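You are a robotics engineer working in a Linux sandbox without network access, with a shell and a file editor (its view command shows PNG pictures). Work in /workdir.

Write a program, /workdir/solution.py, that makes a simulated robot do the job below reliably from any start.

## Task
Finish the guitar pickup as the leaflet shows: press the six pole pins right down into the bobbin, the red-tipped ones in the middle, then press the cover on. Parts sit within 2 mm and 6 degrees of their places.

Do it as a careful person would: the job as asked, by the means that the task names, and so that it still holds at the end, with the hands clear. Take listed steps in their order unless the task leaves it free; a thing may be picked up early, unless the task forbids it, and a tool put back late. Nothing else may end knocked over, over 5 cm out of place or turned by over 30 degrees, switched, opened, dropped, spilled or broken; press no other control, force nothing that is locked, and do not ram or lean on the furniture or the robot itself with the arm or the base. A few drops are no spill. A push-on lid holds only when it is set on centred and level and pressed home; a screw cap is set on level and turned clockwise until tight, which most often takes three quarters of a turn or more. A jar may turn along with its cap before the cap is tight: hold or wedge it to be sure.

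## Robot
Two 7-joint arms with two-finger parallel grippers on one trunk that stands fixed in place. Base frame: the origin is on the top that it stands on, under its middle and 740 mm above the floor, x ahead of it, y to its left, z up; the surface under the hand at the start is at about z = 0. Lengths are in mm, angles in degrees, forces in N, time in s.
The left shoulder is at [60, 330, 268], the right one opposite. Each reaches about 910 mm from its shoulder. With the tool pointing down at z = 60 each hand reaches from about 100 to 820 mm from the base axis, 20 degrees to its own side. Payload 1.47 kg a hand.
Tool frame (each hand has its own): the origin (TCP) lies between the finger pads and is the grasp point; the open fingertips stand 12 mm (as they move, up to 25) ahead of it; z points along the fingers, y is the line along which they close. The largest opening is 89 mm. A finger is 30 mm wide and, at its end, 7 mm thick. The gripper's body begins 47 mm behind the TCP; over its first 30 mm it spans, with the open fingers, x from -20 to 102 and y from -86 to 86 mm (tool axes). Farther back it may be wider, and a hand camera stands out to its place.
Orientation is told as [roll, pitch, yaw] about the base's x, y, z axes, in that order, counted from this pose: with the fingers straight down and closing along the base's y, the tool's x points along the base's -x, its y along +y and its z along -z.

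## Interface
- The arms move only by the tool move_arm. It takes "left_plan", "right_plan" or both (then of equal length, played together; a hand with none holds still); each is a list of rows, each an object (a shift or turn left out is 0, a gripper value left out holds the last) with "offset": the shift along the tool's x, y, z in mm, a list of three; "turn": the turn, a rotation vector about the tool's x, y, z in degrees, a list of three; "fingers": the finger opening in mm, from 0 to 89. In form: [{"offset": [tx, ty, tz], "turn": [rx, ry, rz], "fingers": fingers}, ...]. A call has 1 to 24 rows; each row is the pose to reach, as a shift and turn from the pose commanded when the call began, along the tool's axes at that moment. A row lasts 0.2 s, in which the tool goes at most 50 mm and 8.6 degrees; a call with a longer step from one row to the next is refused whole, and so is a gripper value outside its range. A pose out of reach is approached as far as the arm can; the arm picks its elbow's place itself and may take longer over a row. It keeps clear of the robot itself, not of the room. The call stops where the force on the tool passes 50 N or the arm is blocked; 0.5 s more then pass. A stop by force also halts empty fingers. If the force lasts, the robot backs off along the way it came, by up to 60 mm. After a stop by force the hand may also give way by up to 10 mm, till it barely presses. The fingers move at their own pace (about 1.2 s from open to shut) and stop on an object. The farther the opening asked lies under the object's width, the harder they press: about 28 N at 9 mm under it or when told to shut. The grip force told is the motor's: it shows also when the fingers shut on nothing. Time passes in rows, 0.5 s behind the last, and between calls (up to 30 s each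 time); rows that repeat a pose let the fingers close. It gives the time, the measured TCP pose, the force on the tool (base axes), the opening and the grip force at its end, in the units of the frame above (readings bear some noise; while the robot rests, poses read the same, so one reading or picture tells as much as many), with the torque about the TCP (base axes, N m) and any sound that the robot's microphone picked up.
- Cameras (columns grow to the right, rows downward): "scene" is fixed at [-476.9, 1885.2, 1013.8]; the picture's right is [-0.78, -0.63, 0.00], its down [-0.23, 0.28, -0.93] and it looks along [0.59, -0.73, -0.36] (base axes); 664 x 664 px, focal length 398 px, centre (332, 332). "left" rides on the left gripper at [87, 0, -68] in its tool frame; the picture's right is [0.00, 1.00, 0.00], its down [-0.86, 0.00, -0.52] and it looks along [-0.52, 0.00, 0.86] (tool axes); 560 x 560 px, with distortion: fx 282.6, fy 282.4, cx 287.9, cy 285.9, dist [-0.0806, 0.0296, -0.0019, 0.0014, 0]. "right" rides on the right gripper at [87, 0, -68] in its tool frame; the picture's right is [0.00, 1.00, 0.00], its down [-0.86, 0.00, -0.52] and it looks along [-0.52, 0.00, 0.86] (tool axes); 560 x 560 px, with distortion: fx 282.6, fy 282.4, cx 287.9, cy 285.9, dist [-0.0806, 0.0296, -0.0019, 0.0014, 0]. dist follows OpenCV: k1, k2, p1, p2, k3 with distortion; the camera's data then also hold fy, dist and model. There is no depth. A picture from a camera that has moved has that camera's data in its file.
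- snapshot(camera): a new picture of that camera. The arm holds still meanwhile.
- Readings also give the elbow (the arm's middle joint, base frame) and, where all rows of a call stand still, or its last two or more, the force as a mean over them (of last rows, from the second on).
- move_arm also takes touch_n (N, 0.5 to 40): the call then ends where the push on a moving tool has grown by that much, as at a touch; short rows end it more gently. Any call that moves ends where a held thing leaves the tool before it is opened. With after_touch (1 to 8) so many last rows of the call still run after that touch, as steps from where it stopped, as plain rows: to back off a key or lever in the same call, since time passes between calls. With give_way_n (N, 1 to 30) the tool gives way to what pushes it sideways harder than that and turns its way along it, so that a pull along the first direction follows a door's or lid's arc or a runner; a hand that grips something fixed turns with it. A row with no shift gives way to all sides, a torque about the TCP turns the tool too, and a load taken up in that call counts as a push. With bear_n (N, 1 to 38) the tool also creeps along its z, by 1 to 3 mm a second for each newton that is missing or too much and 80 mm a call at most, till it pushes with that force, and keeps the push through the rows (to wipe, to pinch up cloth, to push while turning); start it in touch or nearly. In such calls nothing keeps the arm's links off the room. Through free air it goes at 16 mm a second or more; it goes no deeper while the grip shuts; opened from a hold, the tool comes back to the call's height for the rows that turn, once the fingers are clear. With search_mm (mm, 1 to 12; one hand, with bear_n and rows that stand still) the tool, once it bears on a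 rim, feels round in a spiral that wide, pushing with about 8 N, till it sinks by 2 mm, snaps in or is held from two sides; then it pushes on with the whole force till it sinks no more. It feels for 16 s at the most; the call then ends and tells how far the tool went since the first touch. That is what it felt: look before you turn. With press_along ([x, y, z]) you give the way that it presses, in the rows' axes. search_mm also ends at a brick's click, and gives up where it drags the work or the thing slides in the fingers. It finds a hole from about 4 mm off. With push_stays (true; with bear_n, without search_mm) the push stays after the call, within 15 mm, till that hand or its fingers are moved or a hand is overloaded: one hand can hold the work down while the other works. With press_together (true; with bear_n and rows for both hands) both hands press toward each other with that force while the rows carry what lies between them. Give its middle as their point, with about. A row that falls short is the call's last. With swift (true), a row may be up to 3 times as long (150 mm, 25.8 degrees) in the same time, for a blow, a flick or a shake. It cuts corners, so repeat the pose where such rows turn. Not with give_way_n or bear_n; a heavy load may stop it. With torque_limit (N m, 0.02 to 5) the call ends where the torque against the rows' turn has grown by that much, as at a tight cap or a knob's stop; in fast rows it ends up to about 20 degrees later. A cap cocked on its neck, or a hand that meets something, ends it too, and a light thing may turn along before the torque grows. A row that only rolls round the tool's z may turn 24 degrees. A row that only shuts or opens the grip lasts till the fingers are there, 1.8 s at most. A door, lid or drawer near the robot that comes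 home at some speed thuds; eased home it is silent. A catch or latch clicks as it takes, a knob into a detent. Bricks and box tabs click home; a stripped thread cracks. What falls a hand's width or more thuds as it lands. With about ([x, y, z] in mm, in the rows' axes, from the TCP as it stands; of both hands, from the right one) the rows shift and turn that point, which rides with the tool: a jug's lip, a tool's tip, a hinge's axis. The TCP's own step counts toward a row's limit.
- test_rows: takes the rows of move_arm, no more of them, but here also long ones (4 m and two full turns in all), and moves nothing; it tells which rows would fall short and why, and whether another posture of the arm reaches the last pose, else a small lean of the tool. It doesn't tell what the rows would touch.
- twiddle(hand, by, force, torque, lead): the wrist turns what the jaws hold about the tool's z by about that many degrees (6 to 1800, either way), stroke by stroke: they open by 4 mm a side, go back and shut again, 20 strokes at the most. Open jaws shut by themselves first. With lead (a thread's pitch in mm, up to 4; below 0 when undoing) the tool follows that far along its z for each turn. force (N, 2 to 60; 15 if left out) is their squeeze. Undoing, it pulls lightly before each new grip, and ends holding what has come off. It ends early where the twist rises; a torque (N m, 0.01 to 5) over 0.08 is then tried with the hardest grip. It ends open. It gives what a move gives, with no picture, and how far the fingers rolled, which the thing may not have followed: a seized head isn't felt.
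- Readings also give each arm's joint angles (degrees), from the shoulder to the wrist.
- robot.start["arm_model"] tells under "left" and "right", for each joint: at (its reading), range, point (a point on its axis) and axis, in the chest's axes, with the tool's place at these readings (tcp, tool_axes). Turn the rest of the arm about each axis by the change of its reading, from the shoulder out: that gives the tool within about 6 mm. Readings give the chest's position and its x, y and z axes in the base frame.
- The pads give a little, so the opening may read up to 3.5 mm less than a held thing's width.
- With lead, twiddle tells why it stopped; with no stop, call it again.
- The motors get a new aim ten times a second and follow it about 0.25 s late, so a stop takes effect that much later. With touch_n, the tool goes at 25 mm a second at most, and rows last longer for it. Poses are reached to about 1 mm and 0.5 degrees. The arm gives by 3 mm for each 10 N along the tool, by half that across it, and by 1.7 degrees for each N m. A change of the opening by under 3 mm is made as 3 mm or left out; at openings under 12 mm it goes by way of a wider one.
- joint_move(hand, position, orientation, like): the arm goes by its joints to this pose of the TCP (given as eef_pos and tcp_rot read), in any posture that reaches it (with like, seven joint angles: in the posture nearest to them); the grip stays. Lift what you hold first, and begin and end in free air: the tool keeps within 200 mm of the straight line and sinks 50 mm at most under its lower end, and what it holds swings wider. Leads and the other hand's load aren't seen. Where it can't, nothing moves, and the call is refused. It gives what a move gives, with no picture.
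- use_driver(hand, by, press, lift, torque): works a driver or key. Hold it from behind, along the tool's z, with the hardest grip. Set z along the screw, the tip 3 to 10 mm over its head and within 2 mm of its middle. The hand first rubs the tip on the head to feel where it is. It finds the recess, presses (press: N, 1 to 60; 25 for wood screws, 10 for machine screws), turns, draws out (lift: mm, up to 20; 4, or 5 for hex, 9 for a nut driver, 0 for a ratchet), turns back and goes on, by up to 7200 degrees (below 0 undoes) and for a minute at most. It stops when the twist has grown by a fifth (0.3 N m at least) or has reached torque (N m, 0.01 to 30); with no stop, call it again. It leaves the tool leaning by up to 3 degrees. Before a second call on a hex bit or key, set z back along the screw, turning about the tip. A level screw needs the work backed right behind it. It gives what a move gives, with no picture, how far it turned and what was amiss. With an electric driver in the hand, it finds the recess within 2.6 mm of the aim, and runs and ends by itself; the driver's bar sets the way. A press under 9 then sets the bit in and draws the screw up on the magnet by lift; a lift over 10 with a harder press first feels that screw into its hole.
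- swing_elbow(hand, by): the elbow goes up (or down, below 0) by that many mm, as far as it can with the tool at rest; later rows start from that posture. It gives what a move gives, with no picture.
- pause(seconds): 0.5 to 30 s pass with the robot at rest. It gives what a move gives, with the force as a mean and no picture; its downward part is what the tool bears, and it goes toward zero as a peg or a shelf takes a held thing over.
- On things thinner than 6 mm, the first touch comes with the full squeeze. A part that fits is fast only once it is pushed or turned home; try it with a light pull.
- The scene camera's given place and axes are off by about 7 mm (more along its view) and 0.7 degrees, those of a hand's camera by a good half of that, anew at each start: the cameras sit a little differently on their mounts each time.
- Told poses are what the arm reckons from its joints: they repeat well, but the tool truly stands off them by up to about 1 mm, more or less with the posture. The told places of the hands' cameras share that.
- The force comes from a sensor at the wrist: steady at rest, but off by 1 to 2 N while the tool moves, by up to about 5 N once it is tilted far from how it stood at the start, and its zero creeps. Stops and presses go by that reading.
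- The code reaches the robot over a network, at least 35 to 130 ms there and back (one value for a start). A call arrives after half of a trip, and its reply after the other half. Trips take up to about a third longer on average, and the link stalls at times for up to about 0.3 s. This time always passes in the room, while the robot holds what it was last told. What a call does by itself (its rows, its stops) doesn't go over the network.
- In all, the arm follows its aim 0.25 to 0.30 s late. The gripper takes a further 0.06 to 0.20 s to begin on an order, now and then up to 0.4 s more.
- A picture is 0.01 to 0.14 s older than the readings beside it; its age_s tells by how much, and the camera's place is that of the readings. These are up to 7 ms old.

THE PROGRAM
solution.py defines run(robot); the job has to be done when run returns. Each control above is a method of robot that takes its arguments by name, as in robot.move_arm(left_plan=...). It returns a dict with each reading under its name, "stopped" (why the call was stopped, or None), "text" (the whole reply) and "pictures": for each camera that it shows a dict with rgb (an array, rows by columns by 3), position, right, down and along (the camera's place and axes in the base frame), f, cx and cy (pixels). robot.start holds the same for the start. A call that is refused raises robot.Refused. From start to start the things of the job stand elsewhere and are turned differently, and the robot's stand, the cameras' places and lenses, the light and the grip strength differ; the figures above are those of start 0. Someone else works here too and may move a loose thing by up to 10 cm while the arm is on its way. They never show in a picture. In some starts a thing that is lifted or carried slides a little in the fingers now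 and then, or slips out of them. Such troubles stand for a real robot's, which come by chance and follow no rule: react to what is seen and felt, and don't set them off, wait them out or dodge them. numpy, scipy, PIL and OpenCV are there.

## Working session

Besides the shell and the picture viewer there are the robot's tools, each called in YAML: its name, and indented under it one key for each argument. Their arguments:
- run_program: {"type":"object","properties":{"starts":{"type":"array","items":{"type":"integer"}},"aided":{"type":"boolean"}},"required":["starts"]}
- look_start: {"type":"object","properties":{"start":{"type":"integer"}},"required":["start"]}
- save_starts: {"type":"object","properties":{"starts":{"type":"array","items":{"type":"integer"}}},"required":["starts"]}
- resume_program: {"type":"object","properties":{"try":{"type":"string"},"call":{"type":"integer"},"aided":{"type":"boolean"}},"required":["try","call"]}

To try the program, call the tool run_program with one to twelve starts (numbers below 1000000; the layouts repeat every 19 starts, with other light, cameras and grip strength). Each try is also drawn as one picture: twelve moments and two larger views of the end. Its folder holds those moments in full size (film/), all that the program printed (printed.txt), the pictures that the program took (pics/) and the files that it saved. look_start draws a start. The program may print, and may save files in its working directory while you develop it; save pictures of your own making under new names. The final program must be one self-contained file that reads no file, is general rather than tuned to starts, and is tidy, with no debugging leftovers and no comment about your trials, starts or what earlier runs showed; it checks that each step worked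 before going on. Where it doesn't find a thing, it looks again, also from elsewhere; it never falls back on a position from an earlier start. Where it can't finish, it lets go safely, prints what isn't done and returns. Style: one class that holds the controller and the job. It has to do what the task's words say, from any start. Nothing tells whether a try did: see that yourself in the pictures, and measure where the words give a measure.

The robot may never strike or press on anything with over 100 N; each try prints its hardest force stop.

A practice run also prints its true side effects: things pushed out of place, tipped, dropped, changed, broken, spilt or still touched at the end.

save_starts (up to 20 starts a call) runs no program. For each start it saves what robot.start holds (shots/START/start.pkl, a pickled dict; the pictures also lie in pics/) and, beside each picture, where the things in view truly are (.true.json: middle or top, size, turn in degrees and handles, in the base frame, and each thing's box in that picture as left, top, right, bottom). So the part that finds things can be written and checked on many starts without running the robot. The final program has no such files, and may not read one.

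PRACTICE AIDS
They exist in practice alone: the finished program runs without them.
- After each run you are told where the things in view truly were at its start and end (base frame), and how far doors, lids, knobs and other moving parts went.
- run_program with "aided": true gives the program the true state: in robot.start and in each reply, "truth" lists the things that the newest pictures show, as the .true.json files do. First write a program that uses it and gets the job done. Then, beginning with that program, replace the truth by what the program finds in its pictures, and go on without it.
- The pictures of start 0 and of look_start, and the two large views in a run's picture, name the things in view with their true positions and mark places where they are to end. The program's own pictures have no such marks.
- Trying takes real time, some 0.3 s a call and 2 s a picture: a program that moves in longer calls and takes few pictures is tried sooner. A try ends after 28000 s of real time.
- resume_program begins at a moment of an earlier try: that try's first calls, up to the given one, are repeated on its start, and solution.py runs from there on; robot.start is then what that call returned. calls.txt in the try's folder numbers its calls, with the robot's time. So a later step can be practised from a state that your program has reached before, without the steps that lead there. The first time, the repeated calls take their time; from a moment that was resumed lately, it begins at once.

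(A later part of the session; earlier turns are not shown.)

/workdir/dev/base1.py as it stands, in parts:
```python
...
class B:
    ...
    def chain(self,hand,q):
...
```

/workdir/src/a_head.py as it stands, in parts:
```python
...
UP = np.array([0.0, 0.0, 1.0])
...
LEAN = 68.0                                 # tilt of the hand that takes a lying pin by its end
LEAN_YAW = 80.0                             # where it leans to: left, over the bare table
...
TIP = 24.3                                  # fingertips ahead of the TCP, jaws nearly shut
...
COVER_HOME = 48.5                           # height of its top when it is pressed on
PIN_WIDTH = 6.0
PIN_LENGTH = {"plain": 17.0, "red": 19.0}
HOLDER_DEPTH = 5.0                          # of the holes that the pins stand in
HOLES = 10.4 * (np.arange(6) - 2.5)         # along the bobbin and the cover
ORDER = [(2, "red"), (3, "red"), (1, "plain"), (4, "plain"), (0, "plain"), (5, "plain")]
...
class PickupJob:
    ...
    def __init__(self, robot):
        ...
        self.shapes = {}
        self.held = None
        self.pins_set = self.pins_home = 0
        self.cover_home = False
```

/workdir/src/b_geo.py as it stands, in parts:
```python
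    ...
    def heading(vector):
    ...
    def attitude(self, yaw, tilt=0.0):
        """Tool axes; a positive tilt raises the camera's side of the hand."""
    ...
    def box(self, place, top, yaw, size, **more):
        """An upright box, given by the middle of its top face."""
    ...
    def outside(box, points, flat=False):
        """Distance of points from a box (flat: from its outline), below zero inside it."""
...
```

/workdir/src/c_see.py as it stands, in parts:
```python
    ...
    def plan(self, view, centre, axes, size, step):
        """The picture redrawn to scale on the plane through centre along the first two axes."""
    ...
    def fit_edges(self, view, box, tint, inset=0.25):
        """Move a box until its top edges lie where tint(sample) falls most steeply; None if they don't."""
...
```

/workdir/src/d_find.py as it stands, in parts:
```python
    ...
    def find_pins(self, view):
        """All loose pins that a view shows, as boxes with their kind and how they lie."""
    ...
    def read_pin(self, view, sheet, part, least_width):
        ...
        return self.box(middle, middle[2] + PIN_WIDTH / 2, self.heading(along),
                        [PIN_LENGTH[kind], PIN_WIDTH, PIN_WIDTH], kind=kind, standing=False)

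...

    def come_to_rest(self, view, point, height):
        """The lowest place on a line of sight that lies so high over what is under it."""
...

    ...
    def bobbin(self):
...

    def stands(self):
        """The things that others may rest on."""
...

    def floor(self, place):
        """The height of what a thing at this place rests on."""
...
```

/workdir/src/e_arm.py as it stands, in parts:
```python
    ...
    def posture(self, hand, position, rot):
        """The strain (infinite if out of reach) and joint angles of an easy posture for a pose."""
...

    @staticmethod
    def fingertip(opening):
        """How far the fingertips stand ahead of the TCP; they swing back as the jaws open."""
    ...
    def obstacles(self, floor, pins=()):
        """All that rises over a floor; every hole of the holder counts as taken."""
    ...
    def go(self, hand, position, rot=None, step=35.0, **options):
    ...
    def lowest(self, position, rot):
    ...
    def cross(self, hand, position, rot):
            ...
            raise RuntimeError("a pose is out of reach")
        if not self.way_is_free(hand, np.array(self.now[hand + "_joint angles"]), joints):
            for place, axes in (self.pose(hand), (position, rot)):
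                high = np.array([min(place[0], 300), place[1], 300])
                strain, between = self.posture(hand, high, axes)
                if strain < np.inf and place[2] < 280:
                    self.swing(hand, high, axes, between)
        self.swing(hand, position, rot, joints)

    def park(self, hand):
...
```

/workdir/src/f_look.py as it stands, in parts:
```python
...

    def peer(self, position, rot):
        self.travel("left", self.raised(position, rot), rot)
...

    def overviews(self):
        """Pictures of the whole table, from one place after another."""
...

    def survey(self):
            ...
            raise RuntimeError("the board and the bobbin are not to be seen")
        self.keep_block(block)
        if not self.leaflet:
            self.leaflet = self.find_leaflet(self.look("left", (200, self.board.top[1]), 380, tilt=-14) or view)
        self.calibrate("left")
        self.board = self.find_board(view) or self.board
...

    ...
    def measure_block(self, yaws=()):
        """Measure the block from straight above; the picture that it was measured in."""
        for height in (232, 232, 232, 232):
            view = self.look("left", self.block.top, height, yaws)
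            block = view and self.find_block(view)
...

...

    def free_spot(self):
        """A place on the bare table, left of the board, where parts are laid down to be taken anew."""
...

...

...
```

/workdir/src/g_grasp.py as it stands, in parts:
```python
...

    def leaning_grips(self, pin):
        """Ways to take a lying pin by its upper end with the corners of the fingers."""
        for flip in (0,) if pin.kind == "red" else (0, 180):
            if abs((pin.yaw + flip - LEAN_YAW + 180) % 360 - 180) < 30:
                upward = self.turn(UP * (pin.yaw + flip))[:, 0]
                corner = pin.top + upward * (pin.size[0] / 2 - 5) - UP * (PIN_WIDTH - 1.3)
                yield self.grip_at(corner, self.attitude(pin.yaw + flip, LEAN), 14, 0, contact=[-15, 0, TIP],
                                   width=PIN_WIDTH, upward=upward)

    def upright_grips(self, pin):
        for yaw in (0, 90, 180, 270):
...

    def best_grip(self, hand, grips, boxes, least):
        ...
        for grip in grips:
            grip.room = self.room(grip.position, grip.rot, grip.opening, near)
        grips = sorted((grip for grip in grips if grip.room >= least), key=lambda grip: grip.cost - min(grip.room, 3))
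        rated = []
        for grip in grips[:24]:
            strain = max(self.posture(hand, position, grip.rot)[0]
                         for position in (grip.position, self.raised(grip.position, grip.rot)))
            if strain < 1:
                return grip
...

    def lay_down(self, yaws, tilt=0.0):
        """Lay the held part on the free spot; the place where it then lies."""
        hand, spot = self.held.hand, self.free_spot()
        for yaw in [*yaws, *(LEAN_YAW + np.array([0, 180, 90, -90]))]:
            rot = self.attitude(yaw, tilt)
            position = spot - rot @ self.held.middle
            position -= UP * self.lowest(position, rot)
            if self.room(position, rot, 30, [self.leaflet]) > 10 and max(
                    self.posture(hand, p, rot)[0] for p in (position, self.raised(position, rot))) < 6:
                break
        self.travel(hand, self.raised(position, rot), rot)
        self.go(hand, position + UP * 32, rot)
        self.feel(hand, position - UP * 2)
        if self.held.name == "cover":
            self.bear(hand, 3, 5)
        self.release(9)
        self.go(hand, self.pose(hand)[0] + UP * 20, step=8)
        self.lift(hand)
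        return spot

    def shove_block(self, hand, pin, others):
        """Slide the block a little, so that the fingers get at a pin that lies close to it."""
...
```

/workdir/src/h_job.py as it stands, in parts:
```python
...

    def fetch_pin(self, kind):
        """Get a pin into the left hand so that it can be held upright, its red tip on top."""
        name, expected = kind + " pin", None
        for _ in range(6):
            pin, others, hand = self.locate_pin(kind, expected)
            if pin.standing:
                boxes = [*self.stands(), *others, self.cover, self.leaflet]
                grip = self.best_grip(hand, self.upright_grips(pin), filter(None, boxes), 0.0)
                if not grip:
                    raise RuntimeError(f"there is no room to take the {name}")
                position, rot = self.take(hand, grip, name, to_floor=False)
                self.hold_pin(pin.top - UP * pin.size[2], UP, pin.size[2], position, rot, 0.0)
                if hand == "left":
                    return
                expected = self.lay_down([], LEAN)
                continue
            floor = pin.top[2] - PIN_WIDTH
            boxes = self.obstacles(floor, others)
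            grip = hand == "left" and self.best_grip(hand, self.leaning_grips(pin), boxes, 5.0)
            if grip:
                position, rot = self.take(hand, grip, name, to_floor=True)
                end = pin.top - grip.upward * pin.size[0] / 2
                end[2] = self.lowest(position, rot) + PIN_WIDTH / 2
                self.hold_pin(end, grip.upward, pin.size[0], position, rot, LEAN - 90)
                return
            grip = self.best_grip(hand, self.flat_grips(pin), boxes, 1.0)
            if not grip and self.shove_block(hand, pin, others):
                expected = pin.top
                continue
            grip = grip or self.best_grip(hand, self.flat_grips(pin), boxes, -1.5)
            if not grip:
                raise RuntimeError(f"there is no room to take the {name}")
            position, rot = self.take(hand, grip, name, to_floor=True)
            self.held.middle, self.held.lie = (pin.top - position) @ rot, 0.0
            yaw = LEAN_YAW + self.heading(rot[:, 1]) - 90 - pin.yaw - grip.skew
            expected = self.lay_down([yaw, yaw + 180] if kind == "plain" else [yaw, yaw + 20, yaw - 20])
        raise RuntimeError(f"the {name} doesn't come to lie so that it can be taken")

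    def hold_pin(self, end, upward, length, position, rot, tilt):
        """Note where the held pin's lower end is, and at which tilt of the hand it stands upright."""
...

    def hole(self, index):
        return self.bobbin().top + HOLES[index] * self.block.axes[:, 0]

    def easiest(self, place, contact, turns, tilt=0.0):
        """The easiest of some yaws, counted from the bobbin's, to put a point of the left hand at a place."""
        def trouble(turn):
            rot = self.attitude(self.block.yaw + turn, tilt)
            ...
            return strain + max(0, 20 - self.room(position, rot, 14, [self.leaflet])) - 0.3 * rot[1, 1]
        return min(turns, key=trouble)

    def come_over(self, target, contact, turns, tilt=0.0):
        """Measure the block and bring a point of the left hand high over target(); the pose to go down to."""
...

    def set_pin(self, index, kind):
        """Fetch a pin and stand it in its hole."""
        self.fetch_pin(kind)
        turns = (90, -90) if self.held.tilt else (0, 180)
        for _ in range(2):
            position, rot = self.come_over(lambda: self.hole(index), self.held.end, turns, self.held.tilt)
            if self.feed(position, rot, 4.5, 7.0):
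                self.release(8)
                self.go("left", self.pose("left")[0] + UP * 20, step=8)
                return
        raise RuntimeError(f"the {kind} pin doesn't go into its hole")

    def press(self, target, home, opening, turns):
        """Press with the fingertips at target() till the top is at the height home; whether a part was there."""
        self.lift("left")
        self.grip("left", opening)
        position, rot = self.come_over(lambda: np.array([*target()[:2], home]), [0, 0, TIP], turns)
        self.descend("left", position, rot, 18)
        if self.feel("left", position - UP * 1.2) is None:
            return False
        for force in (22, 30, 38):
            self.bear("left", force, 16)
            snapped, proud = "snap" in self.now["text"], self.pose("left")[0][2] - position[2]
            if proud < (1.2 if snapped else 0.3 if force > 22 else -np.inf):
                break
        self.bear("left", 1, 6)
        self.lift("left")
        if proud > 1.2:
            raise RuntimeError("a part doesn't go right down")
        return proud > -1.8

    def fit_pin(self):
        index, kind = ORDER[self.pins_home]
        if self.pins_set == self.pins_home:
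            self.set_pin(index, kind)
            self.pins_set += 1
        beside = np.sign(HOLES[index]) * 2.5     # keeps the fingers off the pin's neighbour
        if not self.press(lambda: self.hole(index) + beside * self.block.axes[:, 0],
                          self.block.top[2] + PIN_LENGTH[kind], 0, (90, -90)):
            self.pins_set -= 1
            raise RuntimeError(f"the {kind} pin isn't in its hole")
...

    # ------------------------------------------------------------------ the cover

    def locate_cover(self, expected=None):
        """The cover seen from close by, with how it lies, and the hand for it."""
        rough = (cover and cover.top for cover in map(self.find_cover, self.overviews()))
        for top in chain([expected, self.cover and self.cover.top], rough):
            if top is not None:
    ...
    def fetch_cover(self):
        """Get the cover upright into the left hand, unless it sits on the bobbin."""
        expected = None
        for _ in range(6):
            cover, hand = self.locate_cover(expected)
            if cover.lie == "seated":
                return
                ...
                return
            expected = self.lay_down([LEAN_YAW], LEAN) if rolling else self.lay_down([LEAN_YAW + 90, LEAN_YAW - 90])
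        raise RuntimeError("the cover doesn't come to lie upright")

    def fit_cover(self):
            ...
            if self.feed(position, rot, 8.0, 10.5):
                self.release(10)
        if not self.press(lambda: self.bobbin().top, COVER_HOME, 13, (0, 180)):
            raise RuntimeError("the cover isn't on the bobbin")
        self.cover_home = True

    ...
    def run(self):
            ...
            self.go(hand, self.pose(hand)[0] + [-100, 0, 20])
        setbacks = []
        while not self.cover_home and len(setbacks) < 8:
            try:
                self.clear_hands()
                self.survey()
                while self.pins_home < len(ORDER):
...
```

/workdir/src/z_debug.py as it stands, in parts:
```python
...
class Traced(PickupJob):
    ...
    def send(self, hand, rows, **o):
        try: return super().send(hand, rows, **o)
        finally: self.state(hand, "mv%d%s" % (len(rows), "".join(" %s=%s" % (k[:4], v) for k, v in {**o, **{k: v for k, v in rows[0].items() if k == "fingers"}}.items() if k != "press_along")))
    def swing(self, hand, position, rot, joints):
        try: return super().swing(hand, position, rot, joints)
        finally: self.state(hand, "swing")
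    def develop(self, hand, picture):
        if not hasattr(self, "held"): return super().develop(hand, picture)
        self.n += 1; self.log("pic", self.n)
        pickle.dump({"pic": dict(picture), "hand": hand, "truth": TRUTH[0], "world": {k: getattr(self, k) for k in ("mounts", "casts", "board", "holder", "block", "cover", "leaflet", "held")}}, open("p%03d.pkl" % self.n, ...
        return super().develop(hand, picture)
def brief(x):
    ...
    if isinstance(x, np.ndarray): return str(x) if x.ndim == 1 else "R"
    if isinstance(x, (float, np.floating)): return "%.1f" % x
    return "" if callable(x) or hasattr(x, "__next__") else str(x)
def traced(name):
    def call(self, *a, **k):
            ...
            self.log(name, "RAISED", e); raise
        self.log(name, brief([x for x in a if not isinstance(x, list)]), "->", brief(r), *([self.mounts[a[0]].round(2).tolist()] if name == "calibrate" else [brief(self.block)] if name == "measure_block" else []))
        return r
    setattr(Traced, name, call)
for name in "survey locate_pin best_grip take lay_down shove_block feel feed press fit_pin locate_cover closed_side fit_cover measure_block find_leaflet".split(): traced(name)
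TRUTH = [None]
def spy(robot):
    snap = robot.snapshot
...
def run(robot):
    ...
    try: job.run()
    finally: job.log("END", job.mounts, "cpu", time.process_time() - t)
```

View /workdir/pics/t1.png

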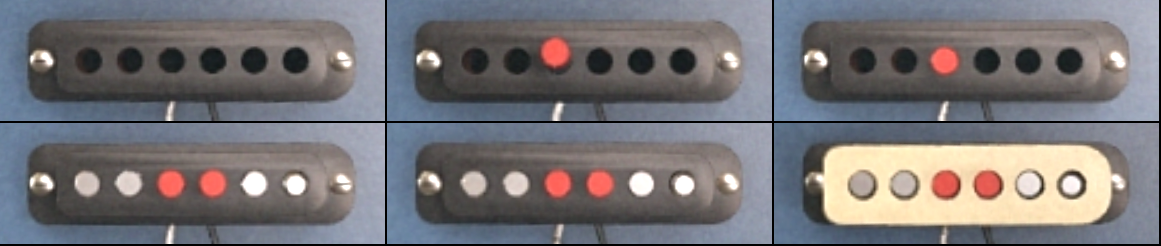

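```bash
cd /workdir; python3 - <<'E'
def sub(p,a,b,cnt=1):
    s=open(p).read(); assert a in s,(p,a); open(p,'w').write(s.replace(a,b) if cnt==0 else s.replace(a,b,cnt))
def rep(p,start,end,new):
    s=open(p).read(); a=s.index(start); b=s.index(end,a) if end else len(s); open(p,'w').write(s[:a]+new+s[b:])
sub('src/a_head.py','''        self.held = None
        self.pins_set = self.pins_home = 0
        self.cover_home = False
''','''        self.held = self.last_place = None      # the part in hand; where it was last put
        self.filled = [False] * len(HOLES)
        self.pins_home, self.cover_home = 0, False
        self.setbacks, self.chance = 0, np.random.default_rng(0)
''')
sub('src/a_head.py','PIN_LENGTH = {"plain": 17.0, "red": 19.0}\n','PIN_LENGTH = {"plain": 17.0, "red": 19.0}\nBEVELS = (0.88, 0.33)                       # of a pin\'s lower and upper end\n')
sub('src/d_find.py','''    def come_to_rest(''','''    def bluntness(self, view, end, outward):
        """Above zero if a close view shows a pin's blunt upper end, below if its tapered lower end."""
        step, arc = 0.1, np.radians(np.linspace(-60, 60, 25))
        sheet = self.plan(view, end + UP * 2, np.c_[np.cross(UP, outward), UP], (14, 15), step)
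        edges = np.abs(np.gradient(cv2.GaussianBlur(np.exp(sheet.light / 2), (0, 0), 2, sigmaY=1), axis=0))

        def strength(radius, rise):
            kernel = np.zeros((45, 61), np.float32)
            rows, columns = (np.array([rise + radius * np.cos(arc), 3 + radius * np.sin(arc)]) / step).round()
            kernel[rows.astype(int), columns.astype(int)] = 1
            return cv2.matchTemplate(edges, kernel, cv2.TM_CCORR)

        tapered, blunt = (np.minimum(strength(3 - bevel, 0), strength(3, 1.1 * bevel)).max() for bevel in BEVELS)
        return np.log(blunt / tapered)

    def hole_light(self, view, index):
        """How much brighter than the bobbin one of its holes is."""
        sheet = self.plan(view, self.hole(index) + UP * 2, self.block.axes, (6, 14), 0.5)
        light = np.exp(sheet.light + np.maximum(sheet.red, 0) / 2)
        return np.log(light[10:19, 2:11].mean() / np.median(np.r_[light[:3], light[-3:]]))

    def come_to_rest(''')
rep('src/h_job.py','    def hole(self, index):','    def easiest','')
sub('src/d_find.py','''    def stands(self):''','''    def hole(self, index):
        return self.bobbin().top + HOLES[index] * self.block.axes[:, 0]

    def stands(self):''')
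sub('src/f_look.py','''                    self.keep_block(block)
                    return view
''','''                    self.keep_block(block)
                    self.filled = [self.hole_light(view, index) > -0.15 for index in range(len(HOLES))]
                    return view
''')
sub('src/f_look.py',"for height in (232, 232, 232, 232):\n            view = self.look(\"left\", self.block.top, height, yaws)","for _ in range(4):\n            view = self.look(\"left\", self.block.top, 232, yaws)")
rep('src/f_look.py','    def peer(self','    def overviews','''    def tell_ends(self, pin, others):
        """Look at both ends of a lying plain pin, if there is room, and point its box to the upper one."""
        ways = (pin.axes[:, 0], -pin.axes[:, 0])
        ends = [pin.top - UP * PIN_WIDTH / 2 + way * pin.size[0] / 2 for way in ways]
        poses = [self.peering_pose(end, way) for end, way in zip(ends, ways)]
        boxes = self.obstacles(pin.top[2] - PIN_WIDTH, others)
        if any(self.room(*pose, 89, boxes) < 5 or self.posture("left", *pose)[0] > 8 for pose in poses):
            return pin
        scores = []
        for (position, rot), end, way in zip(poses, ends, ways):
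            self.travel("left", self.raised(position, rot), rot)
            self.grip("left", 89)
            self.descend("left", position, rot, 0)
            scores.append(self.bluntness(self.picture("left"), end, way))
        if abs(scores[0] - scores[1]) < 0.4:
            return pin
        return self.box(pin.top, pin.top[2], pin.yaw + 180 * np.argmax(scores), pin.size,
                        kind=pin.kind, standing=False, pointed=True)

''')
sub('src/d_find.py',"PIN_WIDTH, PIN_WIDTH], kind=kind, standing=False)","PIN_WIDTH, PIN_WIDTH], kind=kind, standing=False, pointed=kind == \"red\")")
rep('src/f_look.py','    def free_spot',None,'''    def free_spots(self):
        """Places on the bare table, left of the board, to lay parts down and take them anew; the best first."""
        poses = [(UP * 30, self.attitude(LEAN_YAW, tilt)) for tilt in (0, LEAN)]

        def trouble(spot):
            room = min(self.room(spot + above, rot, 89, [self.leaflet]) for above, rot in poses)
            return max(0, 125 - self.outside(self.board, spot)) + max(0, 20 - room)
        spots = [np.array([x, y, 0.0]) for y in (340, 380, 420, 290, 240) for x in (345, 320)]
        return sorted((spot for spot in spots if self.outside(self.board, spot) > 35), key=trouble)

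    def locate_pin(self, kind):
        """Look for a pin of that kind: the pin seen from close by, the other pins and the hand for it."""
        places = [(self.holder.top, 270), (self.free_spots()[0], 270), (self.block.top, 232),
                  *((self.board.top + [x, y, 0], 300) for y in (120, -80, -260, 300) for x in (70, -70))]
        if self.last_place is not None:
            places = [(self.last_place, None), (self.last_place, 270), *places]
        for place, height in places:
            rough = [place]
            if height:
                view = self.look("left", place, height)
                if view and place is self.holder.top:
                    self.holder = self.fit_edges(view, self.holder, lambda strip: strip.red) or self.holder
                pins = [pin for pin in (self.find_pins(view) if view else []) if pin.kind == kind]
                if place is self.last_place:
                    pins = [pin for pin in pins if np.linalg.norm(pin.top - place) < 130]
                rough = [pin.top for pin in sorted(pins, key=lambda pin: not pin.standing)]
            for top in rough:
                hand = self.hand_for(top)
                close = self.look(hand, top, top[2] + 170, [] if height else [LEAN_YAW])
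                pins = sorted(self.find_pins(close) if close else [], key=lambda pin: np.linalg.norm(pin.top - top))
                if pins and pins[0].kind == kind and np.linalg.norm((pins[0].top - top)[:2]) < 25:
                    self.last_place = pins[0].top
                    return pins[0], pins[1:], hand
        raise RuntimeError(f"no {kind} pin is to be seen")

''')
rep('src/g_grasp.py','    def leaning_grips','    def upright_grips','''    def leaning_grips(self, pin):
        """The way, if any, to take a lying pin by its upper end with the corners of the fingers."""
        if pin.pointed and abs((pin.yaw - LEAN_YAW + 180) % 360 - 180) < 30:
            corner = pin.top + pin.axes[:, 0] * (pin.size[0] / 2 - 5) - UP * (PIN_WIDTH - 1.3)
            yield self.grip_at(corner, self.attitude(pin.yaw, LEAN), 14, 0, contact=[-15, 0, TIP], width=PIN_WIDTH)

''')
sub('src/g_grasp.py',"            grip.room = self.room(grip.position, grip.rot, grip.opening, near)\n","            grip.room = self.room(grip.position, grip.rot, grip.opening, near)\n            grip.cost += 0.3 * self.setbacks * self.chance.random()\n")
rep('src/g_grasp.py','    def lay_down','    def shove_block','''    def lay_down(self, yaws, tilt=0.0):
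        """Lay the held part on a free spot, with the hand at the first of these yaws that it can reach."""
        hand = self.held.hand
        for yaw, spot in product([*yaws, *(LEAN_YAW + np.array([0, 180, 90, -90]))], self.free_spots()):
            rot = self.attitude(yaw, tilt)
            position = spot - rot @ self.held.middle
            position -= UP * self.lowest(position, rot)
            if self.room(position, rot, 30, [self.leaflet, self.board]) > 10 and self.trouble(hand, position, rot) < 6:
                break
        self.travel(hand, self.raised(position, rot), rot)
        self.last_place = spot
        self.go(hand, position + UP * 32, rot)
        self.feel(hand, position - UP * 2)
        if self.held.name == "cover":
            self.bear(hand, 3, 5)
        self.release(9)
        self.go(hand, self.pose(hand)[0] + UP * 20, step=8)
        self.lift(hand)

''')
sub('src/g_grasp.py','''            strain = max(self.posture(hand, position, grip.rot)[0]
                         for position in (grip.position, self.raised(grip.position, grip.rot)))
''','''            strain = self.trouble(hand, grip.position, grip.rot)
''')
sub('src/e_arm.py','''    @staticmethod
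    def fingertip''','''    def trouble(self, hand, position, rot):
        """The strain of coming down to a pose from above."""
        return max(self.posture(hand, place, rot)[0] for place in (position, self.raised(position, rot)))

    @staticmethod
    def fingertip''')
sub('src/f_look.py','self.posture("left", *pose)[0] > 8','self.trouble("left", *pose) > 8')
sub('src/f_look.py','''        def trouble(spot):
            room''','''        def crowding(spot):
            room''')
sub('src/f_look.py','key=trouble)','key=crowding)')
sub('src/e_arm.py','''        if not self.way_is_free(hand, np.array(self.now[hand + "_joint angles"]), joints):
            for place, axes in (self.pose(hand), (position, rot)):
                high = np.array([min(place[0], 300), place[1], 300])
                strain, between = self.posture(hand, high, axes)
                if strain < np.inf and place[2] < 280:
                    self.swing(hand, high, axes, between)
        self.swing(hand, position, rot, joints)
''','''        if self.way_is_free(hand, np.array(self.now[hand + "_joint angles"]), joints):
            with suppress(self.robot.Refused):
                return self.swing(hand, position, rot, joints)
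        for place, axes in (self.pose(hand), (position, rot)):
            high = np.array([min(place[0], 300), place[1], 300])
            strain, between = self.posture(hand, high, axes)
            if strain < np.inf and place[2] < 280:
                with suppress(self.robot.Refused):
                    self.swing(hand, high, axes, between)
        return self.swing(hand, position, rot, joints)
''')
rep('src/h_job.py','    def fetch_pin','    def hold_pin','''    def fetch_pin(self, kind):
        """Get a pin into the left hand so that it can be held upright, its tapered end down."""
        name = kind + " pin"
        for _ in range(7):
            pin, others, hand = self.locate_pin(kind)
            if pin.standing:
                boxes = [*self.stands(), *others, self.cover, self.leaflet]
                grip = self.best_grip(hand, self.upright_grips(pin), filter(None, boxes), 0.0)
                if not grip:
                    raise RuntimeError(f"there is no room to take the {name}")
                position, rot = self.take(hand, grip, name, to_floor=False)
                self.hold_pin(pin.top - UP * pin.size[2], UP, pin.size[2], position, rot, 0.0)
                if hand == "left" and (kind == "red" or self.floor(pin.top) == self.holder.top[2]):
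                    return
                self.lay_down([], LEAN)
                continue
            if hand == "left" and not pin.pointed:
                pin = self.tell_ends(pin, others)
            boxes = self.obstacles(pin.top[2] - PIN_WIDTH, others)
            grip = hand == "left" and self.best_grip(hand, self.leaning_grips(pin), boxes, 5.0)
            if grip:
                position, rot = self.take(hand, grip, name, to_floor=True)
                end = pin.top - pin.axes[:, 0] * pin.size[0] / 2
                end[2] = self.lowest(position, rot) + PIN_WIDTH / 2
                self.hold_pin(end, pin.axes[:, 0], pin.size[0], position, rot, LEAN - 90)
                return
            grip = self.best_grip(hand, self.flat_grips(pin), boxes, 1.0)
            if not grip and self.shove_block(hand, pin, others):
                continue
            grip = grip or self.best_grip(hand, self.flat_grips(pin), boxes, -1.5)
            if not grip:
                raise RuntimeError(f"there is no room to take the {name}")
            position, rot = self.take(hand, grip, name, to_floor=True)
            self.held.middle, self.held.lie = (pin.top - position) @ rot, 0.0
            yaw = LEAN_YAW + self.heading(rot[:, 1]) - 90 - pin.yaw - grip.skew
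            self.lay_down([yaw, yaw + 20, yaw - 20] if pin.pointed else [yaw, yaw + 180])
        raise RuntimeError(f"the {name} doesn't come to lie so that it can be taken")

''')
rep('src/h_job.py','        def trouble(turn):','    def come_over','''        def cost(turn):
            rot = self.attitude(self.block.yaw + turn, tilt)
            position = place - rot @ contact
            crowding = max(0, 20 - self.room(position, rot, 14, [self.leaflet]))
            return self.trouble("left", position, rot) + crowding - 0.3 * rot[1, 1]
        return min(turns, key=cost)

''')
rep('src/h_job.py','    def set_pin','    # ------------------------------------------------------------------ the cover','''    def set_pin(self, index, kind):
        """Fetch a pin and stand it in its hole."""
        self.fetch_pin(kind)
        turns = (90, -90) if self.held.tilt else (0, 180)
        for _ in range(2):
            position, rot = self.come_over(lambda: self.hole(index), self.held.end, turns, self.held.tilt)
            if self.feed(position, rot, 4.5, 6.0 if self.held.tilt else 7.0):
                self.last_place = None
                self.release(8)
                self.go("left", self.pose("left")[0] + UP * 20, step=8)
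                return
        raise RuntimeError(f"the {kind} pin doesn't go into its hole")

    def ready_press(self, target, home, opening, turns):
        """Bring the fingertips over target(); the pose in which they have it down at the height home."""
        self.lift("left")
        self.grip("left", opening)
        return self.come_over(lambda: np.array([*target()[:2], home]), [0, 0, TIP], turns)

    def press(self, name, position, rot):
        """Press a part down till it snaps home."""
        self.descend("left", position, rot, 18)
        if self.feel("left", position - UP * 3) is None:
            raise RuntimeError(f"the fingers don't feel the {name}")
        snapped = False
        for force in (22, 30, 38):
            self.bear("left", force, 16)
            snapped |= "snap" in self.now["text"]
            proud = self.pose("left")[0][2] - position[2]
            if snapped and proud < 1.2:
                break
        self.bear("left", 1, 6)
        self.lift("left")
        if proud > (2.5 if snapped else 1.2):
            raise RuntimeError(f"the {name} doesn't go right down")

    def fit_pin(self, index, kind):
        if not self.filled[index]:
            self.set_pin(index, kind)
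        beside = np.sign(HOLES[index]) * 2.5     # keeps the fingers off the pin's neighbour
        pose = self.ready_press(lambda: self.hole(index) + beside * self.block.axes[:, 0],
                                self.block.top[2] + PIN_LENGTH[kind], 0, (90, -90))
        if not self.filled[index]:
            raise RuntimeError(f"the {kind} pin isn't in its hole")
        self.press(kind + " pin", *pose)

''')
sub('src/h_job.py','def locate_cover(self, expected=None):','def locate_cover(self):')
sub('src/h_job.py','chain([expected, self.cover','chain([self.last_place, self.cover')
sub('src/h_job.py','''        expected = None
        for _ in range(6):
            cover, hand = self.locate_cover(expected)
''','''        for _ in range(6):
            cover, hand = self.locate_cover()
''')
sub('src/h_job.py','''            expected = self.lay_down([LEAN_YAW], LEAN) if rolling else self.lay_down([LEAN_YAW + 90, LEAN_YAW - 90])
''','''            if rolling:
                self.lay_down([LEAN_YAW], LEAN)
            else:
                self.lay_down([LEAN_YAW + 90, LEAN_YAW - 90])
''')
sub('src/h_job.py','''                self.release(10)
        if not self.press(lambda: self.bobbin().top, COVER_HOME, 13, (0, 180)):
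            raise RuntimeError("the cover isn't on the bobbin")
''','''                self.last_place = self.block.top
                self.release(10)
        self.press("cover", *self.ready_press(lambda: self.bobbin().top, COVER_HOME, 13, (0, 180)))
''')
rep('src/h_job.py','        setbacks = []','        self.clear_hands()\n        if not self.cover_home','''        while not self.cover_home and self.setbacks < 8:
            try:
                self.clear_hands()
                self.survey()
                for index, kind in ORDER[self.pins_home:]:
                    self.fit_pin(index, kind)
                    self.pins_home, self.setbacks = self.pins_home + 1, 0
                self.fit_cover()
            except (RuntimeError, self.robot.Refused) as trouble:
                self.setbacks += 1
                print(f"Looking again: {trouble}.")
''')
sub('src/z_debug.py','find_leaflet".split()','find_leaflet bluntness tell_ends".split()')
sub('src/z_debug.py','[brief(self.block)] if name == "measure_block"','[brief(self.block), [round(float(self.hole_light(r, i)), 2) for i in range(6)]] if name == "measure_block"')
sub('src/z_debug.py','''    if isinstance(x, (float, np.floating)): return "%.1f" % x''','''    if isinstance(x, (float, np.floating)): return "%.2f" % x''')
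sub('src/z_debug.py','''    finally: job.log("END", job.mounts, "cpu", time.process_time() - t)''','''    finally:
        job.log("END", job.mounts, "cpu", time.process_time() - t)
    try:
        job.look("left", job.block.top, 260)
        job.log("FINAL", [(t["name"][:5], t["centre"], t["tilt"]) for t in TRUTH[0] or []])
    except Exception as e: job.log("no final look", e)''')
sub('src/z_debug.py','''        self.n += 1; self.log("pic", self.n)
''','''        self.n += 1; self.log("pic", self.n, *moved())
''')
sub('src/z_debug.py','TRUTH = [None]\n','''TRUTH, KNOWN = [None], []
def moved():
    out = []
    for t in TRUTH[0] or []:
        if not any(u["name"] == t["name"] and np.linalg.norm(np.subtract(u["centre"], t["centre"])) < 2.5 for u in KNOWN):
            KNOWN.append(t); out.append("%s%s y%d t%d;" % (t["name"][:5] if "pickup" not in t["name"][:6] else t["name"][7:11], [int(c) for c in t["centre"]], t["yaw"], t["tilt"]))
    return out
''')
E
dev/build.sh
```

```text
1205 ../solution.py
```

run_program:
  starts: [57,59,60,75]
  aided: true

```text
start 57: the program ran to its end; ended at 762 s after 397 calls; force stops 0; side effects: none; picture: runs/024_start57/film.png
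truly, at the start (base frame, mm): clamped pickup bobbin middle [297.0, -76.0, 29.0], turned -138.0 degrees; plain pole pin middle [217.0, 157.0, 22.0], turned -85.0 degrees; plain pole pin middle [222.0, 109.0, 22.0], turned -85.0 degrees; red-tipped pole pin middle [219.0, 133.0, 23.0], turned -85.0 degrees; red-tipped pole pin middle [253.0, 112.0, 23.0], turned -85.0 degrees; plain pole pin middle [317.0, 160.0, 13.0], turned 5.0 degrees; plain pole pin middle [251.0, 136.0, 22.0], turned -85.0 degrees; cream pickup cover middle [305.0, -202.0, 10.0], turned -1.0 degrees; pickup leaflet middle [510.0, -57.0, 133.0], turned -94.0 degrees; pickup board middle [257.0, 6.0, 9.0], turned -85.0 degrees
truly, at the end (base frame, mm): clamped pickup bobbin middle [297.0, -76.0, 29.0], turned -138.0 degrees; plain pole pin middle [309.0, -65.0, 41.0], turned 103.0 degrees; plain pole pin middle [278.0, -93.0, 41.0], turned -47.0 degrees; red-tipped pole pin middle [301.0, -72.0, 42.0], turned -47.0 degrees; red-tipped pole pin middle [293.0, -79.0, 42.0], turned -126.0 degrees; plain pole pin middle [316.0, -58.0, 41.0], turned 147.0 degrees; plain pole pin middle [285.0, -86.0, 41.0], turned -47.0 degrees; cream pickup cover middle [297.0, -76.0, 41.0], turned -138.0 degrees; pickup leaflet middle [510.0, -57.0, 133.0], turned -94.0 degrees; pickup board middle [257.0, 6.0, 9.0], turned -85.0 degrees

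start 59: the program ran to its end; ended at 993 s after 501 calls; force stops 0; side effects: none; picture: runs/024_start59/film.png
truly, at the start (base frame, mm): clamped pickup bobbin middle [244.0, -30.0, 29.0], turned -170.0 degrees; plain pole pin middle [230.0, 151.0, 22.0], turned -90.0 degrees; plain pole pin middle [243.0, 75.0, 13.0], turned -86.0 degrees; red-tipped pole pin middle [200.0, 165.0, 13.0], turned -85.0 degrees; red-tipped pole pin middle [262.0, 103.0, 23.0], turned -90.0 degrees; plain pole pin middle [317.0, 145.0, 13.0], turned -99.0 degrees; plain pole pin middle [262.0, 127.0, 22.0], turned -90.0 degrees; cream pickup cover middle [252.0, -179.0, 17.0], turned 108.0 degrees; pickup leaflet middle [516.0, -118.0, 133.0], turned -85.0 degrees; pickup board middle [256.0, -3.0, 9.0], turned -90.0 degrees
truly, at the end (base frame, mm): clamped pickup bobbin middle [244.0, -31.0, 29.0], turned -170.0 degrees; plain pole pin middle [270.0, -26.0, 41.0], turned 56.0 degrees; plain pole pin middle [259.0, -28.0, 41.0], turned 116.0 degrees; red-tipped pole pin middle [249.0, -30.0, 42.0], turned 116.0 degrees; red-tipped pole pin middle [239.0, -31.0, 42.0], turned -170.0 degrees; plain pole pin middle [218.0, -35.0, 41.0], turned -93.0 degrees; plain pole pin middle [229.0, -33.0, 41.0], turned 100.0 degrees; cream pickup cover middle [244.0, -31.0, 41.0], turned 10.0 degrees; pickup board middle [256.0, -3.0, 9.0], turned -90.0 degrees; pickup leaflet middle [522.0, -151.0, 133.0], turned -86.0 degrees
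Looking again: the plain pin isn't in its hole.

start 60: the program ran to its end; ended at 372 s after 165 calls; force stops 0; side effects: none; picture: runs/024_start60/film.png
truly, at the start (base frame, mm): clamped pickup bobbin middle [243.0, -65.0, 29.0], turned -95.0 degrees; plain pole pin middle [239.0, 90.0, 22.0], turned -95.0 degrees; plain pole pin middle [235.0, 42.0, 22.0], turned -95.0 degrees; red-tipped pole pin middle [237.0, 66.0, 23.0], turned -95.0 degrees; red-tipped pole pin middle [276.0, 22.0, 13.0], turned -107.0 degrees; plain pole pin middle [336.0, 51.0, 13.0], turned 176.0 degrees; plain pole pin middle [313.0, 44.0, 13.0], turned 138.0 degrees; cream pickup cover middle [183.0, -182.0, 17.0], turned -123.0 degrees; pickup leaflet middle [517.0, -200.0, 133.0], turned -99.0 degrees; pickup board middle [253.0, -66.0, 9.0], turned -95.0 degrees
truly, at the end (base frame, mm): clamped pickup bobbin middle [243.0, -65.0, 29.0], turned -95.0 degrees; plain pole pin middle [239.0, 90.0, 22.0], turned -95.0 degrees; plain pole pin middle [235.0, 42.0, 22.0], turned -95.0 degrees; red-tipped pole pin middle [242.0, -70.0, 42.0], turned -5.0 degrees; red-tipped pole pin middle [276.0, 22.0, 13.0], turned -107.0 degrees; plain pole pin middle [336.0, 51.0, 13.0], turned 176.0 degrees; plain pole pin middle [313.0, 44.0, 13.0], turned 138.0 degrees; cream pickup cover middle [183.0, -182.0, 17.0], turned -123.0 degrees; pickup board middle [253.0, -66.0, 9.0], turned -95.0 degrees; pickup leaflet middle [517.0, -200.0, 133.0], turned -99.0 degrees
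Looking again: the views of the block don't agree.
Looking again: something is in the way of the hand.
Looking again: the fingers met something beside the red pin.
Looking again: the fingers met something beside the red pin.
Looking again: the fingers met something beside the red pin.
Looking again: the fingers met something beside the red pin.
Looking again: the fingers met something beside the red pin.
Looking again: the fingers met something beside the red pin.
Looking again: the fingers met something beside the red pin.
Not done: 5 pins and the cover are not pressed home.

start 75: the program ran to its end; ended at 553 s after 279 calls; force stops 0; side effects: none; picture: runs/024_start75/film.png
truly, at the start (base frame, mm): clamped pickup bobbin middle [256.0, -210.0, 29.0], turned -110.0 degrees; plain pole pin middle [229.0, -52.0, 22.0], turned -90.0 degrees; plain pole pin middle [228.0, -100.0, 22.0], turned -90.0 degrees; red-tipped pole pin middle [229.0, -76.0, 23.0], turned -90.0 degrees; red-tipped pole pin middle [338.0, -134.0, 13.0], turned -110.0 degrees; plain pole pin middle [272.0, -10.0, 3.0], turned 69.0 degrees; plain pole pin middle [301.0, -80.0, 13.0], turned 121.0 degrees; cream pickup cover middle [250.0, -407.0, 14.0], turned -146.0 degrees; pickup leaflet middle [520.0, -311.0, 133.0], turned -96.0 degrees; pickup board middle [253.0, -207.0, 9.0], turned -90.0 degrees
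truly, at the end (base frame, mm): clamped pickup bobbin middle [257.0, -210.0, 29.0], turned -110.0 degrees; plain pole pin middle [251.0, -225.0, 41.0], turned -111.0 degrees; plain pole pin middle [262.0, -195.0, 41.0], turned -111.0 degrees; red-tipped pole pin middle [255.0, -215.0, 42.0], turned -110.0 degrees; red-tipped pole pin middle [258.0, -205.0, 42.0], turned 142.0 degrees; plain pole pin middle [272.0, -10.0, 3.0], turned 69.0 degrees; plain pole pin middle [301.0, -80.0, 13.0], turned 121.0 degrees; cream pickup cover middle [250.0, -407.0, 14.0], turned -147.0 degrees; pickup board middle [254.0, -207.0, 9.0], turned -90.0 degrees; pickup leaflet middle [520.0, -311.0, 133.0], turned -96.0 degrees
Looking again: the fingers met something beside the plain pin.
Looking again: the fingers met something beside the plain pin.
Looking again: the fingers met something beside the plain pin.
Looking again: the fingers met something beside the plain pin.
Looking again: the fingers met something beside the plain pin.
Looking again: the fingers met something beside the plain pin.
Looking again: there is no room to take the plain pin.
Looking again: the fingers met something beside the plain pin.
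Not done: 2 pins and the cover are not pressed home.
```

```bash
cd /workdir; cat > dev/brief.sh <<'E'
#!/bin/sh
# brief.sh run [from to]
awk -v a=${2:-0} -v b=${3:-1e9} '$1>=a && $1<=b' /workdir/runs/$1/trace.txt | grep -E "RAISED|heard|pic [0-9]+ .|locate_|best_grip|feed|blunt|shove|calib|FINAL|END|left the|${4:-zzzz}" | sed -e 's/  */ /g' -e 's/standing=False//g' -e 's/(<hand=left[^)]*)//' | cut -c1-${W:-170}
E
chmod +x dev/brief.sh; dev/brief.sh 024_start59 | grep -vE "best_grip"; grep measure_block runs/024_start5[79]/trace.txt | sed 's/.*> \[/[/' | awk 'NR%3==0'
```

```text
 7.8 pic 1 clamp[244, -30, 29] y-170 t0; plain[230, 151, 22] y-90 t0; plain[243, 75, 13] y-86 t90; red-t[200, 165, 13] y-85 t90; red-t[262, 103, 23] y-90 t0; plain[317, 1
 34.6 locate_pin (red) -> (<top=[261.3 102.6 32. ] yaw=90.05 kind=red standing=True>, [5], left)
 53.8 pic 11 red-t[322, -21, 126] y-170 t8;
 65.0 feed ([237.9 -31.6 84. ], R, 4.50, 7.00) -> True
 72.7 pic 12 red-t[239, -31, 48] y-170 t0;
 83.8 mv16 bear=22 give=1 l [235.1, -32.4, 74.7] [-0.4, 0.2, 99.9] F [-0.8, 1.0, 22.5] op 0.0 ['heard: snap']
 90.7 pic 13 red-t[239, -31, 42] y-170 t1;
 119.9 locate_pin (red) -> (<top=[200.7 165.1 16. ] yaw=38.71 kind=red  pointed=True>, (<top=[229.7 151.7 30. ] yaw=90.06 kind=plain standing=True>, <top=[261.7 127.5 30.
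 163.1 pic 20 red-t[344, 339, 3] y-10 t90;
 163.1 locate_pin (red) -> (<top=[343.6 338.8 6. ] yaw=79.03 kind=red  pointed=True>, (), left)
 193.3 pic 21 red-t[255, -119, 125] y115 t30; leaf[522, -151, 133] y-86 t0;
 206.0 feed ([245.2 -10.2 78. ], R, 4.50, 6.00) -> True
 215.5 pic 22 red-t[249, -29, 54] y114 t4;
 225.6 mv16 bear=22 give=1 l [249.4, -31.6, 74.7] [-0.6, -0.3, 100.1] F [-0.4, -0.5, 21.2] op 0.0 ['heard: snap']
 232.3 pic 23 red-t[249, -29, 42] y116 t0;
 239.2 locate_pin (plain) -> (<top=[230.7 152.2 30. ] yaw=89.98 kind=plain standing=True>, (<top=[262.6 128. 30. ] yaw=89.98 kind=plain standing=True>, <top=[243.8 74.2 1
 291.4 pic 25 plain[339, 351, 3] y25 t90;
 291.4 locate_pin (plain) -> (<top=[338.1 350.3 6. ] yaw=115.12 kind=plain  pointed=False>, (), left)
 304.9 bluntness  -> 0.87
 315.7 bluntness  -> -0.50
 360.2 pic 28 plain[345, 340, 3] y-10 t90;
 360.2 locate_pin (plain) -> (<top=[344.7 339.3 6. ] yaw=79.88 kind=plain  pointed=False>, (), left)
 373.5 bluntness  -> 0.47
 383.6 bluntness  -> -0.72
 415.4 pic 31 plain[255, -122, 126] y-130 t30;
 430.9 feed ([224.6 -14. 75.9], R, 4.50, 6.00) -> True
 440.5 pic 32 plain[235, -1, 35] y-134 t91;
 442.9 fit_pin RAISED the plain pin isn't in its hole
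 454.3 locate_pin (plain) -> (<top=[261.6 126.3 30. ] yaw=89.96 kind=plain standing=True>, (<top=[242.6 72.8 16. ] yaw=23.03 kind=plain  pointed=False>, <top=[316.7 143. 
 477.4 pic 37 plain[322, -22, 127] y100 t8;
 491.8 feed ([227.4 -33.6 82.1], R, 4.50, 7.00) -> True
 499.5 pic 38 plain[229, -33, 48] y100 t1;
 510.8 mv16 bear=22 give=1 l [225.8, -35.6, 72.6] [-0.5, -0.3, 100.3] F [-0.1, -0.3, 20.7] op 0.0 ['heard: snap']
 517.8 pic 39 plain[229, -33, 41] y100 t1;
 520.5 locate_pin (plain) -> (<top=[242.8 73.3 16. ] yaw=22.54 kind=plain  pointed=False>, (<top=[316.7 142.9 16. ] yaw=169.03 kind=plain  pointed=False>), left)
 564.7 locate_pin (plain) -> (<top=[344.7 339.9 6. ] yaw=80.46 kind=plain  pointed=False>, (), left)
 578.0 bluntness  -> 0.51
 588.1 bluntness  -> -0.78
 632.0 feed ([255.5 -8.5 75.8], R, 4.50, 6.00) -> True
 641.3 pic 45 plain[259, -26, 53] y116 t12;
 651.4 mv16 bear=22 give=1 l [262.6, -31.3, 72.5] [0.2, -0.1, 99.8] F [0.7, 0.0, 20.3] op 0.0 ['heard: snap']
 658.3 pic 46 plain[259, -28, 41] y116 t0;
 660.9 locate_pin (plain) -> (<top=[315.6 143.2 16. ] yaw=169.13 kind=plain  pointed=False>, (), left)
 701.6 locate_pin (plain) -> (<top=[344.9 338.1 6. ] yaw=79.08 kind=plain  pointed=False>, (), left)
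 714.6 bluntness  -> 0.44
 724.6 bluntness  -> -0.72
 751.8 pic 51 plain[231, 58, 125] y-94 t30;
 764.1 feed ([221.3 -55.2 76. ], R, 4.50, 6.00) -> True
 771.2 pic 52 plain[218, -35, 49] y-93 t0;
 782.3 mv16 bear=22 give=1 l [215.6, -36.3, 72.6] [-0.4, 0.4, 100.0] F [-1.4, 1.1, 22.3] op 0.0 ['heard: snap']
 789.3 pic 53 plain[218, -35, 41] y-93 t0;
 806.5 locate_pin (plain) -> (<top=[235.8 -3.6 38. ] yaw=137.59 kind=plain  pointed=False>, (), left)
 845.2 locate_pin (plain) -> (<top=[345.2 341.6 6. ] yaw=79.24 kind=plain  pointed=False>, (), left)
 858.2 bluntness  -> 0.45
 868.3 bluntness  -> -0.88
 911.9 feed ([265.5 -6.8 76.6], R, 4.50, 6.00) -> True
 921.1 pic 61 plain[270, -26, 49] y56 t1;
 932.0 mv16 bear=22 give=1 l [272.2, -25.3, 72.5] [0.7, 1.0, 99.9] F [-0.5, 1.6, 21.7] op 0.0 ['heard: snap']
 938.3 pic 62 plain[270, -26, 41] y56 t1;
 938.3 locate_cover () -> (<top=[ 251.3 -179.6 24. ] yaw=107.86 lie=upright>, left)
 958.7 pic 63 cream[323, -21, 133] y10 t7;
 970.0 feed ([243.5 -31.4 75.1], R, 8.00, 10.50) -> True
 975.4 pic 64 cream[244, -30, 43] y10 t0;
 987.8 mv16 bear=22 give=1 l [244.0, -30.4, 72.6] [-0.4, 0.2, 9.9] F [-1.4, 1.2, 21.8] op 14.4 ['heard: snap']
 991.3 END {'left': array([ 4.4, -5.6, -1.2, 0.1, -0.1, 0.2]), 'right': array([ 1.1, 4.3, -2.1, 0.5, 0.2, -0.1])} cpu 43.093171043
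 992.6 FINAL [('clamp', [244.0, -31.0, 29.0], 0), ('plain', [270.0, -26.0, 41.0], 0), ('plain', [259.0, -28.0, 41.0], 0), ('red-t', [249.0, -30.0, 42.0], 1), ('red-t', [2
[-1.36, -1.25, 0.68, -0.82, -0.59, -0.49]
[-1.43, -1.42, 0.68, 0.81, -0.63, -0.51]
[-1.39, 0.75, 0.67, 0.84, 0.73, -0.46]
[0.73, 0.77, 0.68, 0.84, 0.99, -0.55]
[0.05, 0.02, -0.2, -0.21, -0.17, -0.24]
[-1.33, -1.32, 0.67, -1.04, -0.83, -0.69]
[-1.22, -1.1, 0.76, 0.88, -0.75, -0.63]
[-1.3, -1.3, 0.65, 0.77, -0.83, -0.73]
[-1.34, 0.68, 0.65, 0.77, 0.06, -0.64]
[0.79, 0.83, 0.77, 0.92, 0.85, -0.64]
[-0.04, -0.07, -0.23, -0.22, -0.2, -0.28]
```

```bash
cd /workdir; for r in "196 210" "395 402" "419 434" "622 635" "756 767" "903 914"; do set -- $r; awk -v a=$1 -v b=$2 '$1>=a && $1<=b' runs/024_start59/trace.txt | sed 's/  */ /g' | grep -vE "swing|mv2 l" | cut -c1-200; echo; done
```

```text
 198.8 mv6 touc=6 l [245.6, -10.3, 85.9] [-0.1, -22.3, -80.0] F [0.1, -0.1, 0.4] op 5.9 
 201.5 mv19 touc=3.0 l [245.3, -10.0, 76.6] [-0.2, -22.3, -80.0] F [-0.4, 1.5, 1.5] op 5.9 row 10: TOUCH 
 201.5 feel (left, [245.2 -10.2 65. ], 3.00) -> 11.55
 204.5 mv12 bear=8 give=1 l [245.3, -8.7, 71.5] [0.2, -23.0, -79.9] F [1.0, 0.8, 4.2] op 5.9 
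 206.0 mv4 bear=1 give=1 l [245.7, -8.7, 72.2] [0.1, -22.9, -80.0] F [0.3, 0.7, 3.7] op 5.9 
 206.0 feed ([245.2 -10.2 78. ], R, 4.50, 6.00) -> True
 207.2 mv1 fing=14.2 l [245.2, -8.1, 71.7] [0.2, -22.4, -80.0] F [0.1, 0.1, 0.3] op 14.0 
 208.7 mv4 l [244.9, -7.9, 92.0] [0.2, -22.4, -80.0] F [0.2, -0.2, 0.0] op 14.0 

 397.7 mv15 touc=6 l [347.8, 359.6, 34.6] [0.0, 68.0, 80.0] F [-0.4, 0.4, 0.3] op 13.7 
 400.8 mv13 touc=2.0 l [348.9, 359.3, 23.4] [0.0, 68.0, 80.1] F [-0.5, 0.5, 0.9] op 13.7 row 12: TOUCH 
 400.8 feel (left, [348.3 359.4 21.3]) -> 2.09

 420.8 mv6 touc=6 l [224.7, -13.5, 84.0] [0.3, -22.0, -80.2] F [-0.3, 0.1, 0.4] op 5.9 
 423.4 mv19 touc=3.0 l [225.0, -14.2, 74.9] [-0.2, -21.9, -80.0] F [-0.8, 1.0, 0.8] op 5.9 row 10: TOUCH 
 423.4 feel (left, [224.6 -14. 62.9], 3.00) -> 12.01
 426.4 mv12 bear=8 give=1 l [225.0, -12.3, 70.2] [0.2, -23.1, -79.9] F [1.5, -0.9, 3.6] op 5.9 
 429.5 mv12 bear=10 give=1 l [224.9, -12.0, 69.3] [0.4, -24.1, -80.3] F [-2.5, 2.4, 12.1] op 5.9 
 430.9 mv4 bear=1 give=1 l [225.2, -12.1, 70.3] [0.0, -23.4, -80.0] F [0.2, -3.0, 1.3] op 5.9 
 430.9 feed ([224.6 -14. 75.9], R, 4.50, 6.00) -> True
 432.2 mv1 fing=14.2 l [224.8, -10.4, 69.5] [0.1, -23.1, -80.0] F [-1.3, 1.1, 2.4] op 14.0 
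 433.6 mv4 l [224.7, -11.1, 89.9] [0.1, -23.1, -80.0] F [-0.3, 0.0, -0.2] op 14.0 

 624.8 mv6 touc=6 l [255.6, -8.1, 83.9] [0.0, -21.9, -80.4] F [-0.5, 0.4, 0.0] op 6.2 
 627.5 mv19 touc=3.0 l [255.4, -8.1, 74.2] [0.0, -21.9, -80.4] F [-0.6, 0.5, 0.4] op 5.9 row 10: TOUCH 
 627.5 feel (left, [255.5 -8.5 62.8], 3.00) -> 11.39
 630.5 mv12 bear=8 give=1 l [256.0, -6.6, 69.7] [-0.3, -23.0, -80.2] F [0.1, 1.7, 7.2] op 5.9 
 632.0 mv4 bear=1 give=1 l [256.0, -6.8, 70.5] [-0.3, -23.0, -80.1] F [-0.4, 0.6, 3.5] op 5.9 
 632.0 feed ([255.5 -8.5 75.8], R, 4.50, 6.00) -> True
 633.0 mv1 fing=14.2 l [255.8, -6.0, 69.8] [-0.3, -23.0, -80.1] F [0.3, 1.9, 2.2] op 14.0 
 634.5 mv4 l [255.9, -6.0, 89.1] [-0.3, -23.0, -80.1] F [0.0, 0.4, -0.3] op 14.0 

 756.7 mv6 touc=6 l [221.5, -55.9, 84.2] [0.0, -22.0, 99.9] F [-0.2, 0.7, 0.1] op 6.2 
 759.6 mv19 touc=3.0 l [221.4, -54.9, 73.5] [0.0, -22.0, 99.9] F [0.4, 0.9, 0.0] op 5.9 row 11: TOUCH 
 759.6 feel (left, [221.3 -55.2 63. ], 3.00) -> 10.54
 762.6 mv12 bear=8 give=1 l [221.9, -55.1, 68.6] [0.0, -22.4, 99.8] F [-0.2, 1.5, 7.9] op 5.9 
 764.1 mv4 bear=1 give=1 l [221.9, -55.0, 68.6] [0.0, -22.4, 99.9] F [0.3, 0.2, 0.9] op 5.9 
 764.1 feed ([221.3 -55.2 76. ], R, 4.50, 6.00) -> True
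 765.3 mv1 fing=14.2 l [222.0, -55.1, 69.0] [0.3, -22.4, 100.1] F [-0.8, 0.9, 1.6] op 13.7 
 766.8 mv4 l [221.9, -54.7, 89.2] [0.3, -22.4, 100.0] F [-0.5, 0.8, 0.0] op 14.0 

 904.8 mv6 touc=6 l [265.9, -6.8, 84.9] [-0.3, -22.0, -79.8] F [-0.5, 1.1, 0.0] op 6.2 
 907.4 mv19 touc=3.0 l [265.0, -7.2, 75.9] [-0.3, -22.0, -79.8] F [-0.4, 0.9, 0.0] op 5.9 row 9: TOUCH 
 907.4 feel (left, [265.5 -6.8 63.6], 3.00) -> 12.25
 910.4 mv12 bear=8 give=1 l [265.9, -5.4, 68.6] [0.0, -22.6, -79.7] F [-0.2, 1.2, 7.4] op 5.9 
 911.9 mv4 bear=1 give=1 l [265.9, -5.5, 68.6] [-0.1, -22.3, -79.8] F [-0.6, 1.0, 3.2] op 5.9 
 911.9 feed ([265.5 -6.8 76.6], R, 4.50, 6.00) -> True
 912.9 mv1 fing=14.2 l [266.2, -5.1, 68.5] [-0.1, -22.4, -79.8] F [-0.1, 2.1, 3.9] op 14.0 
```

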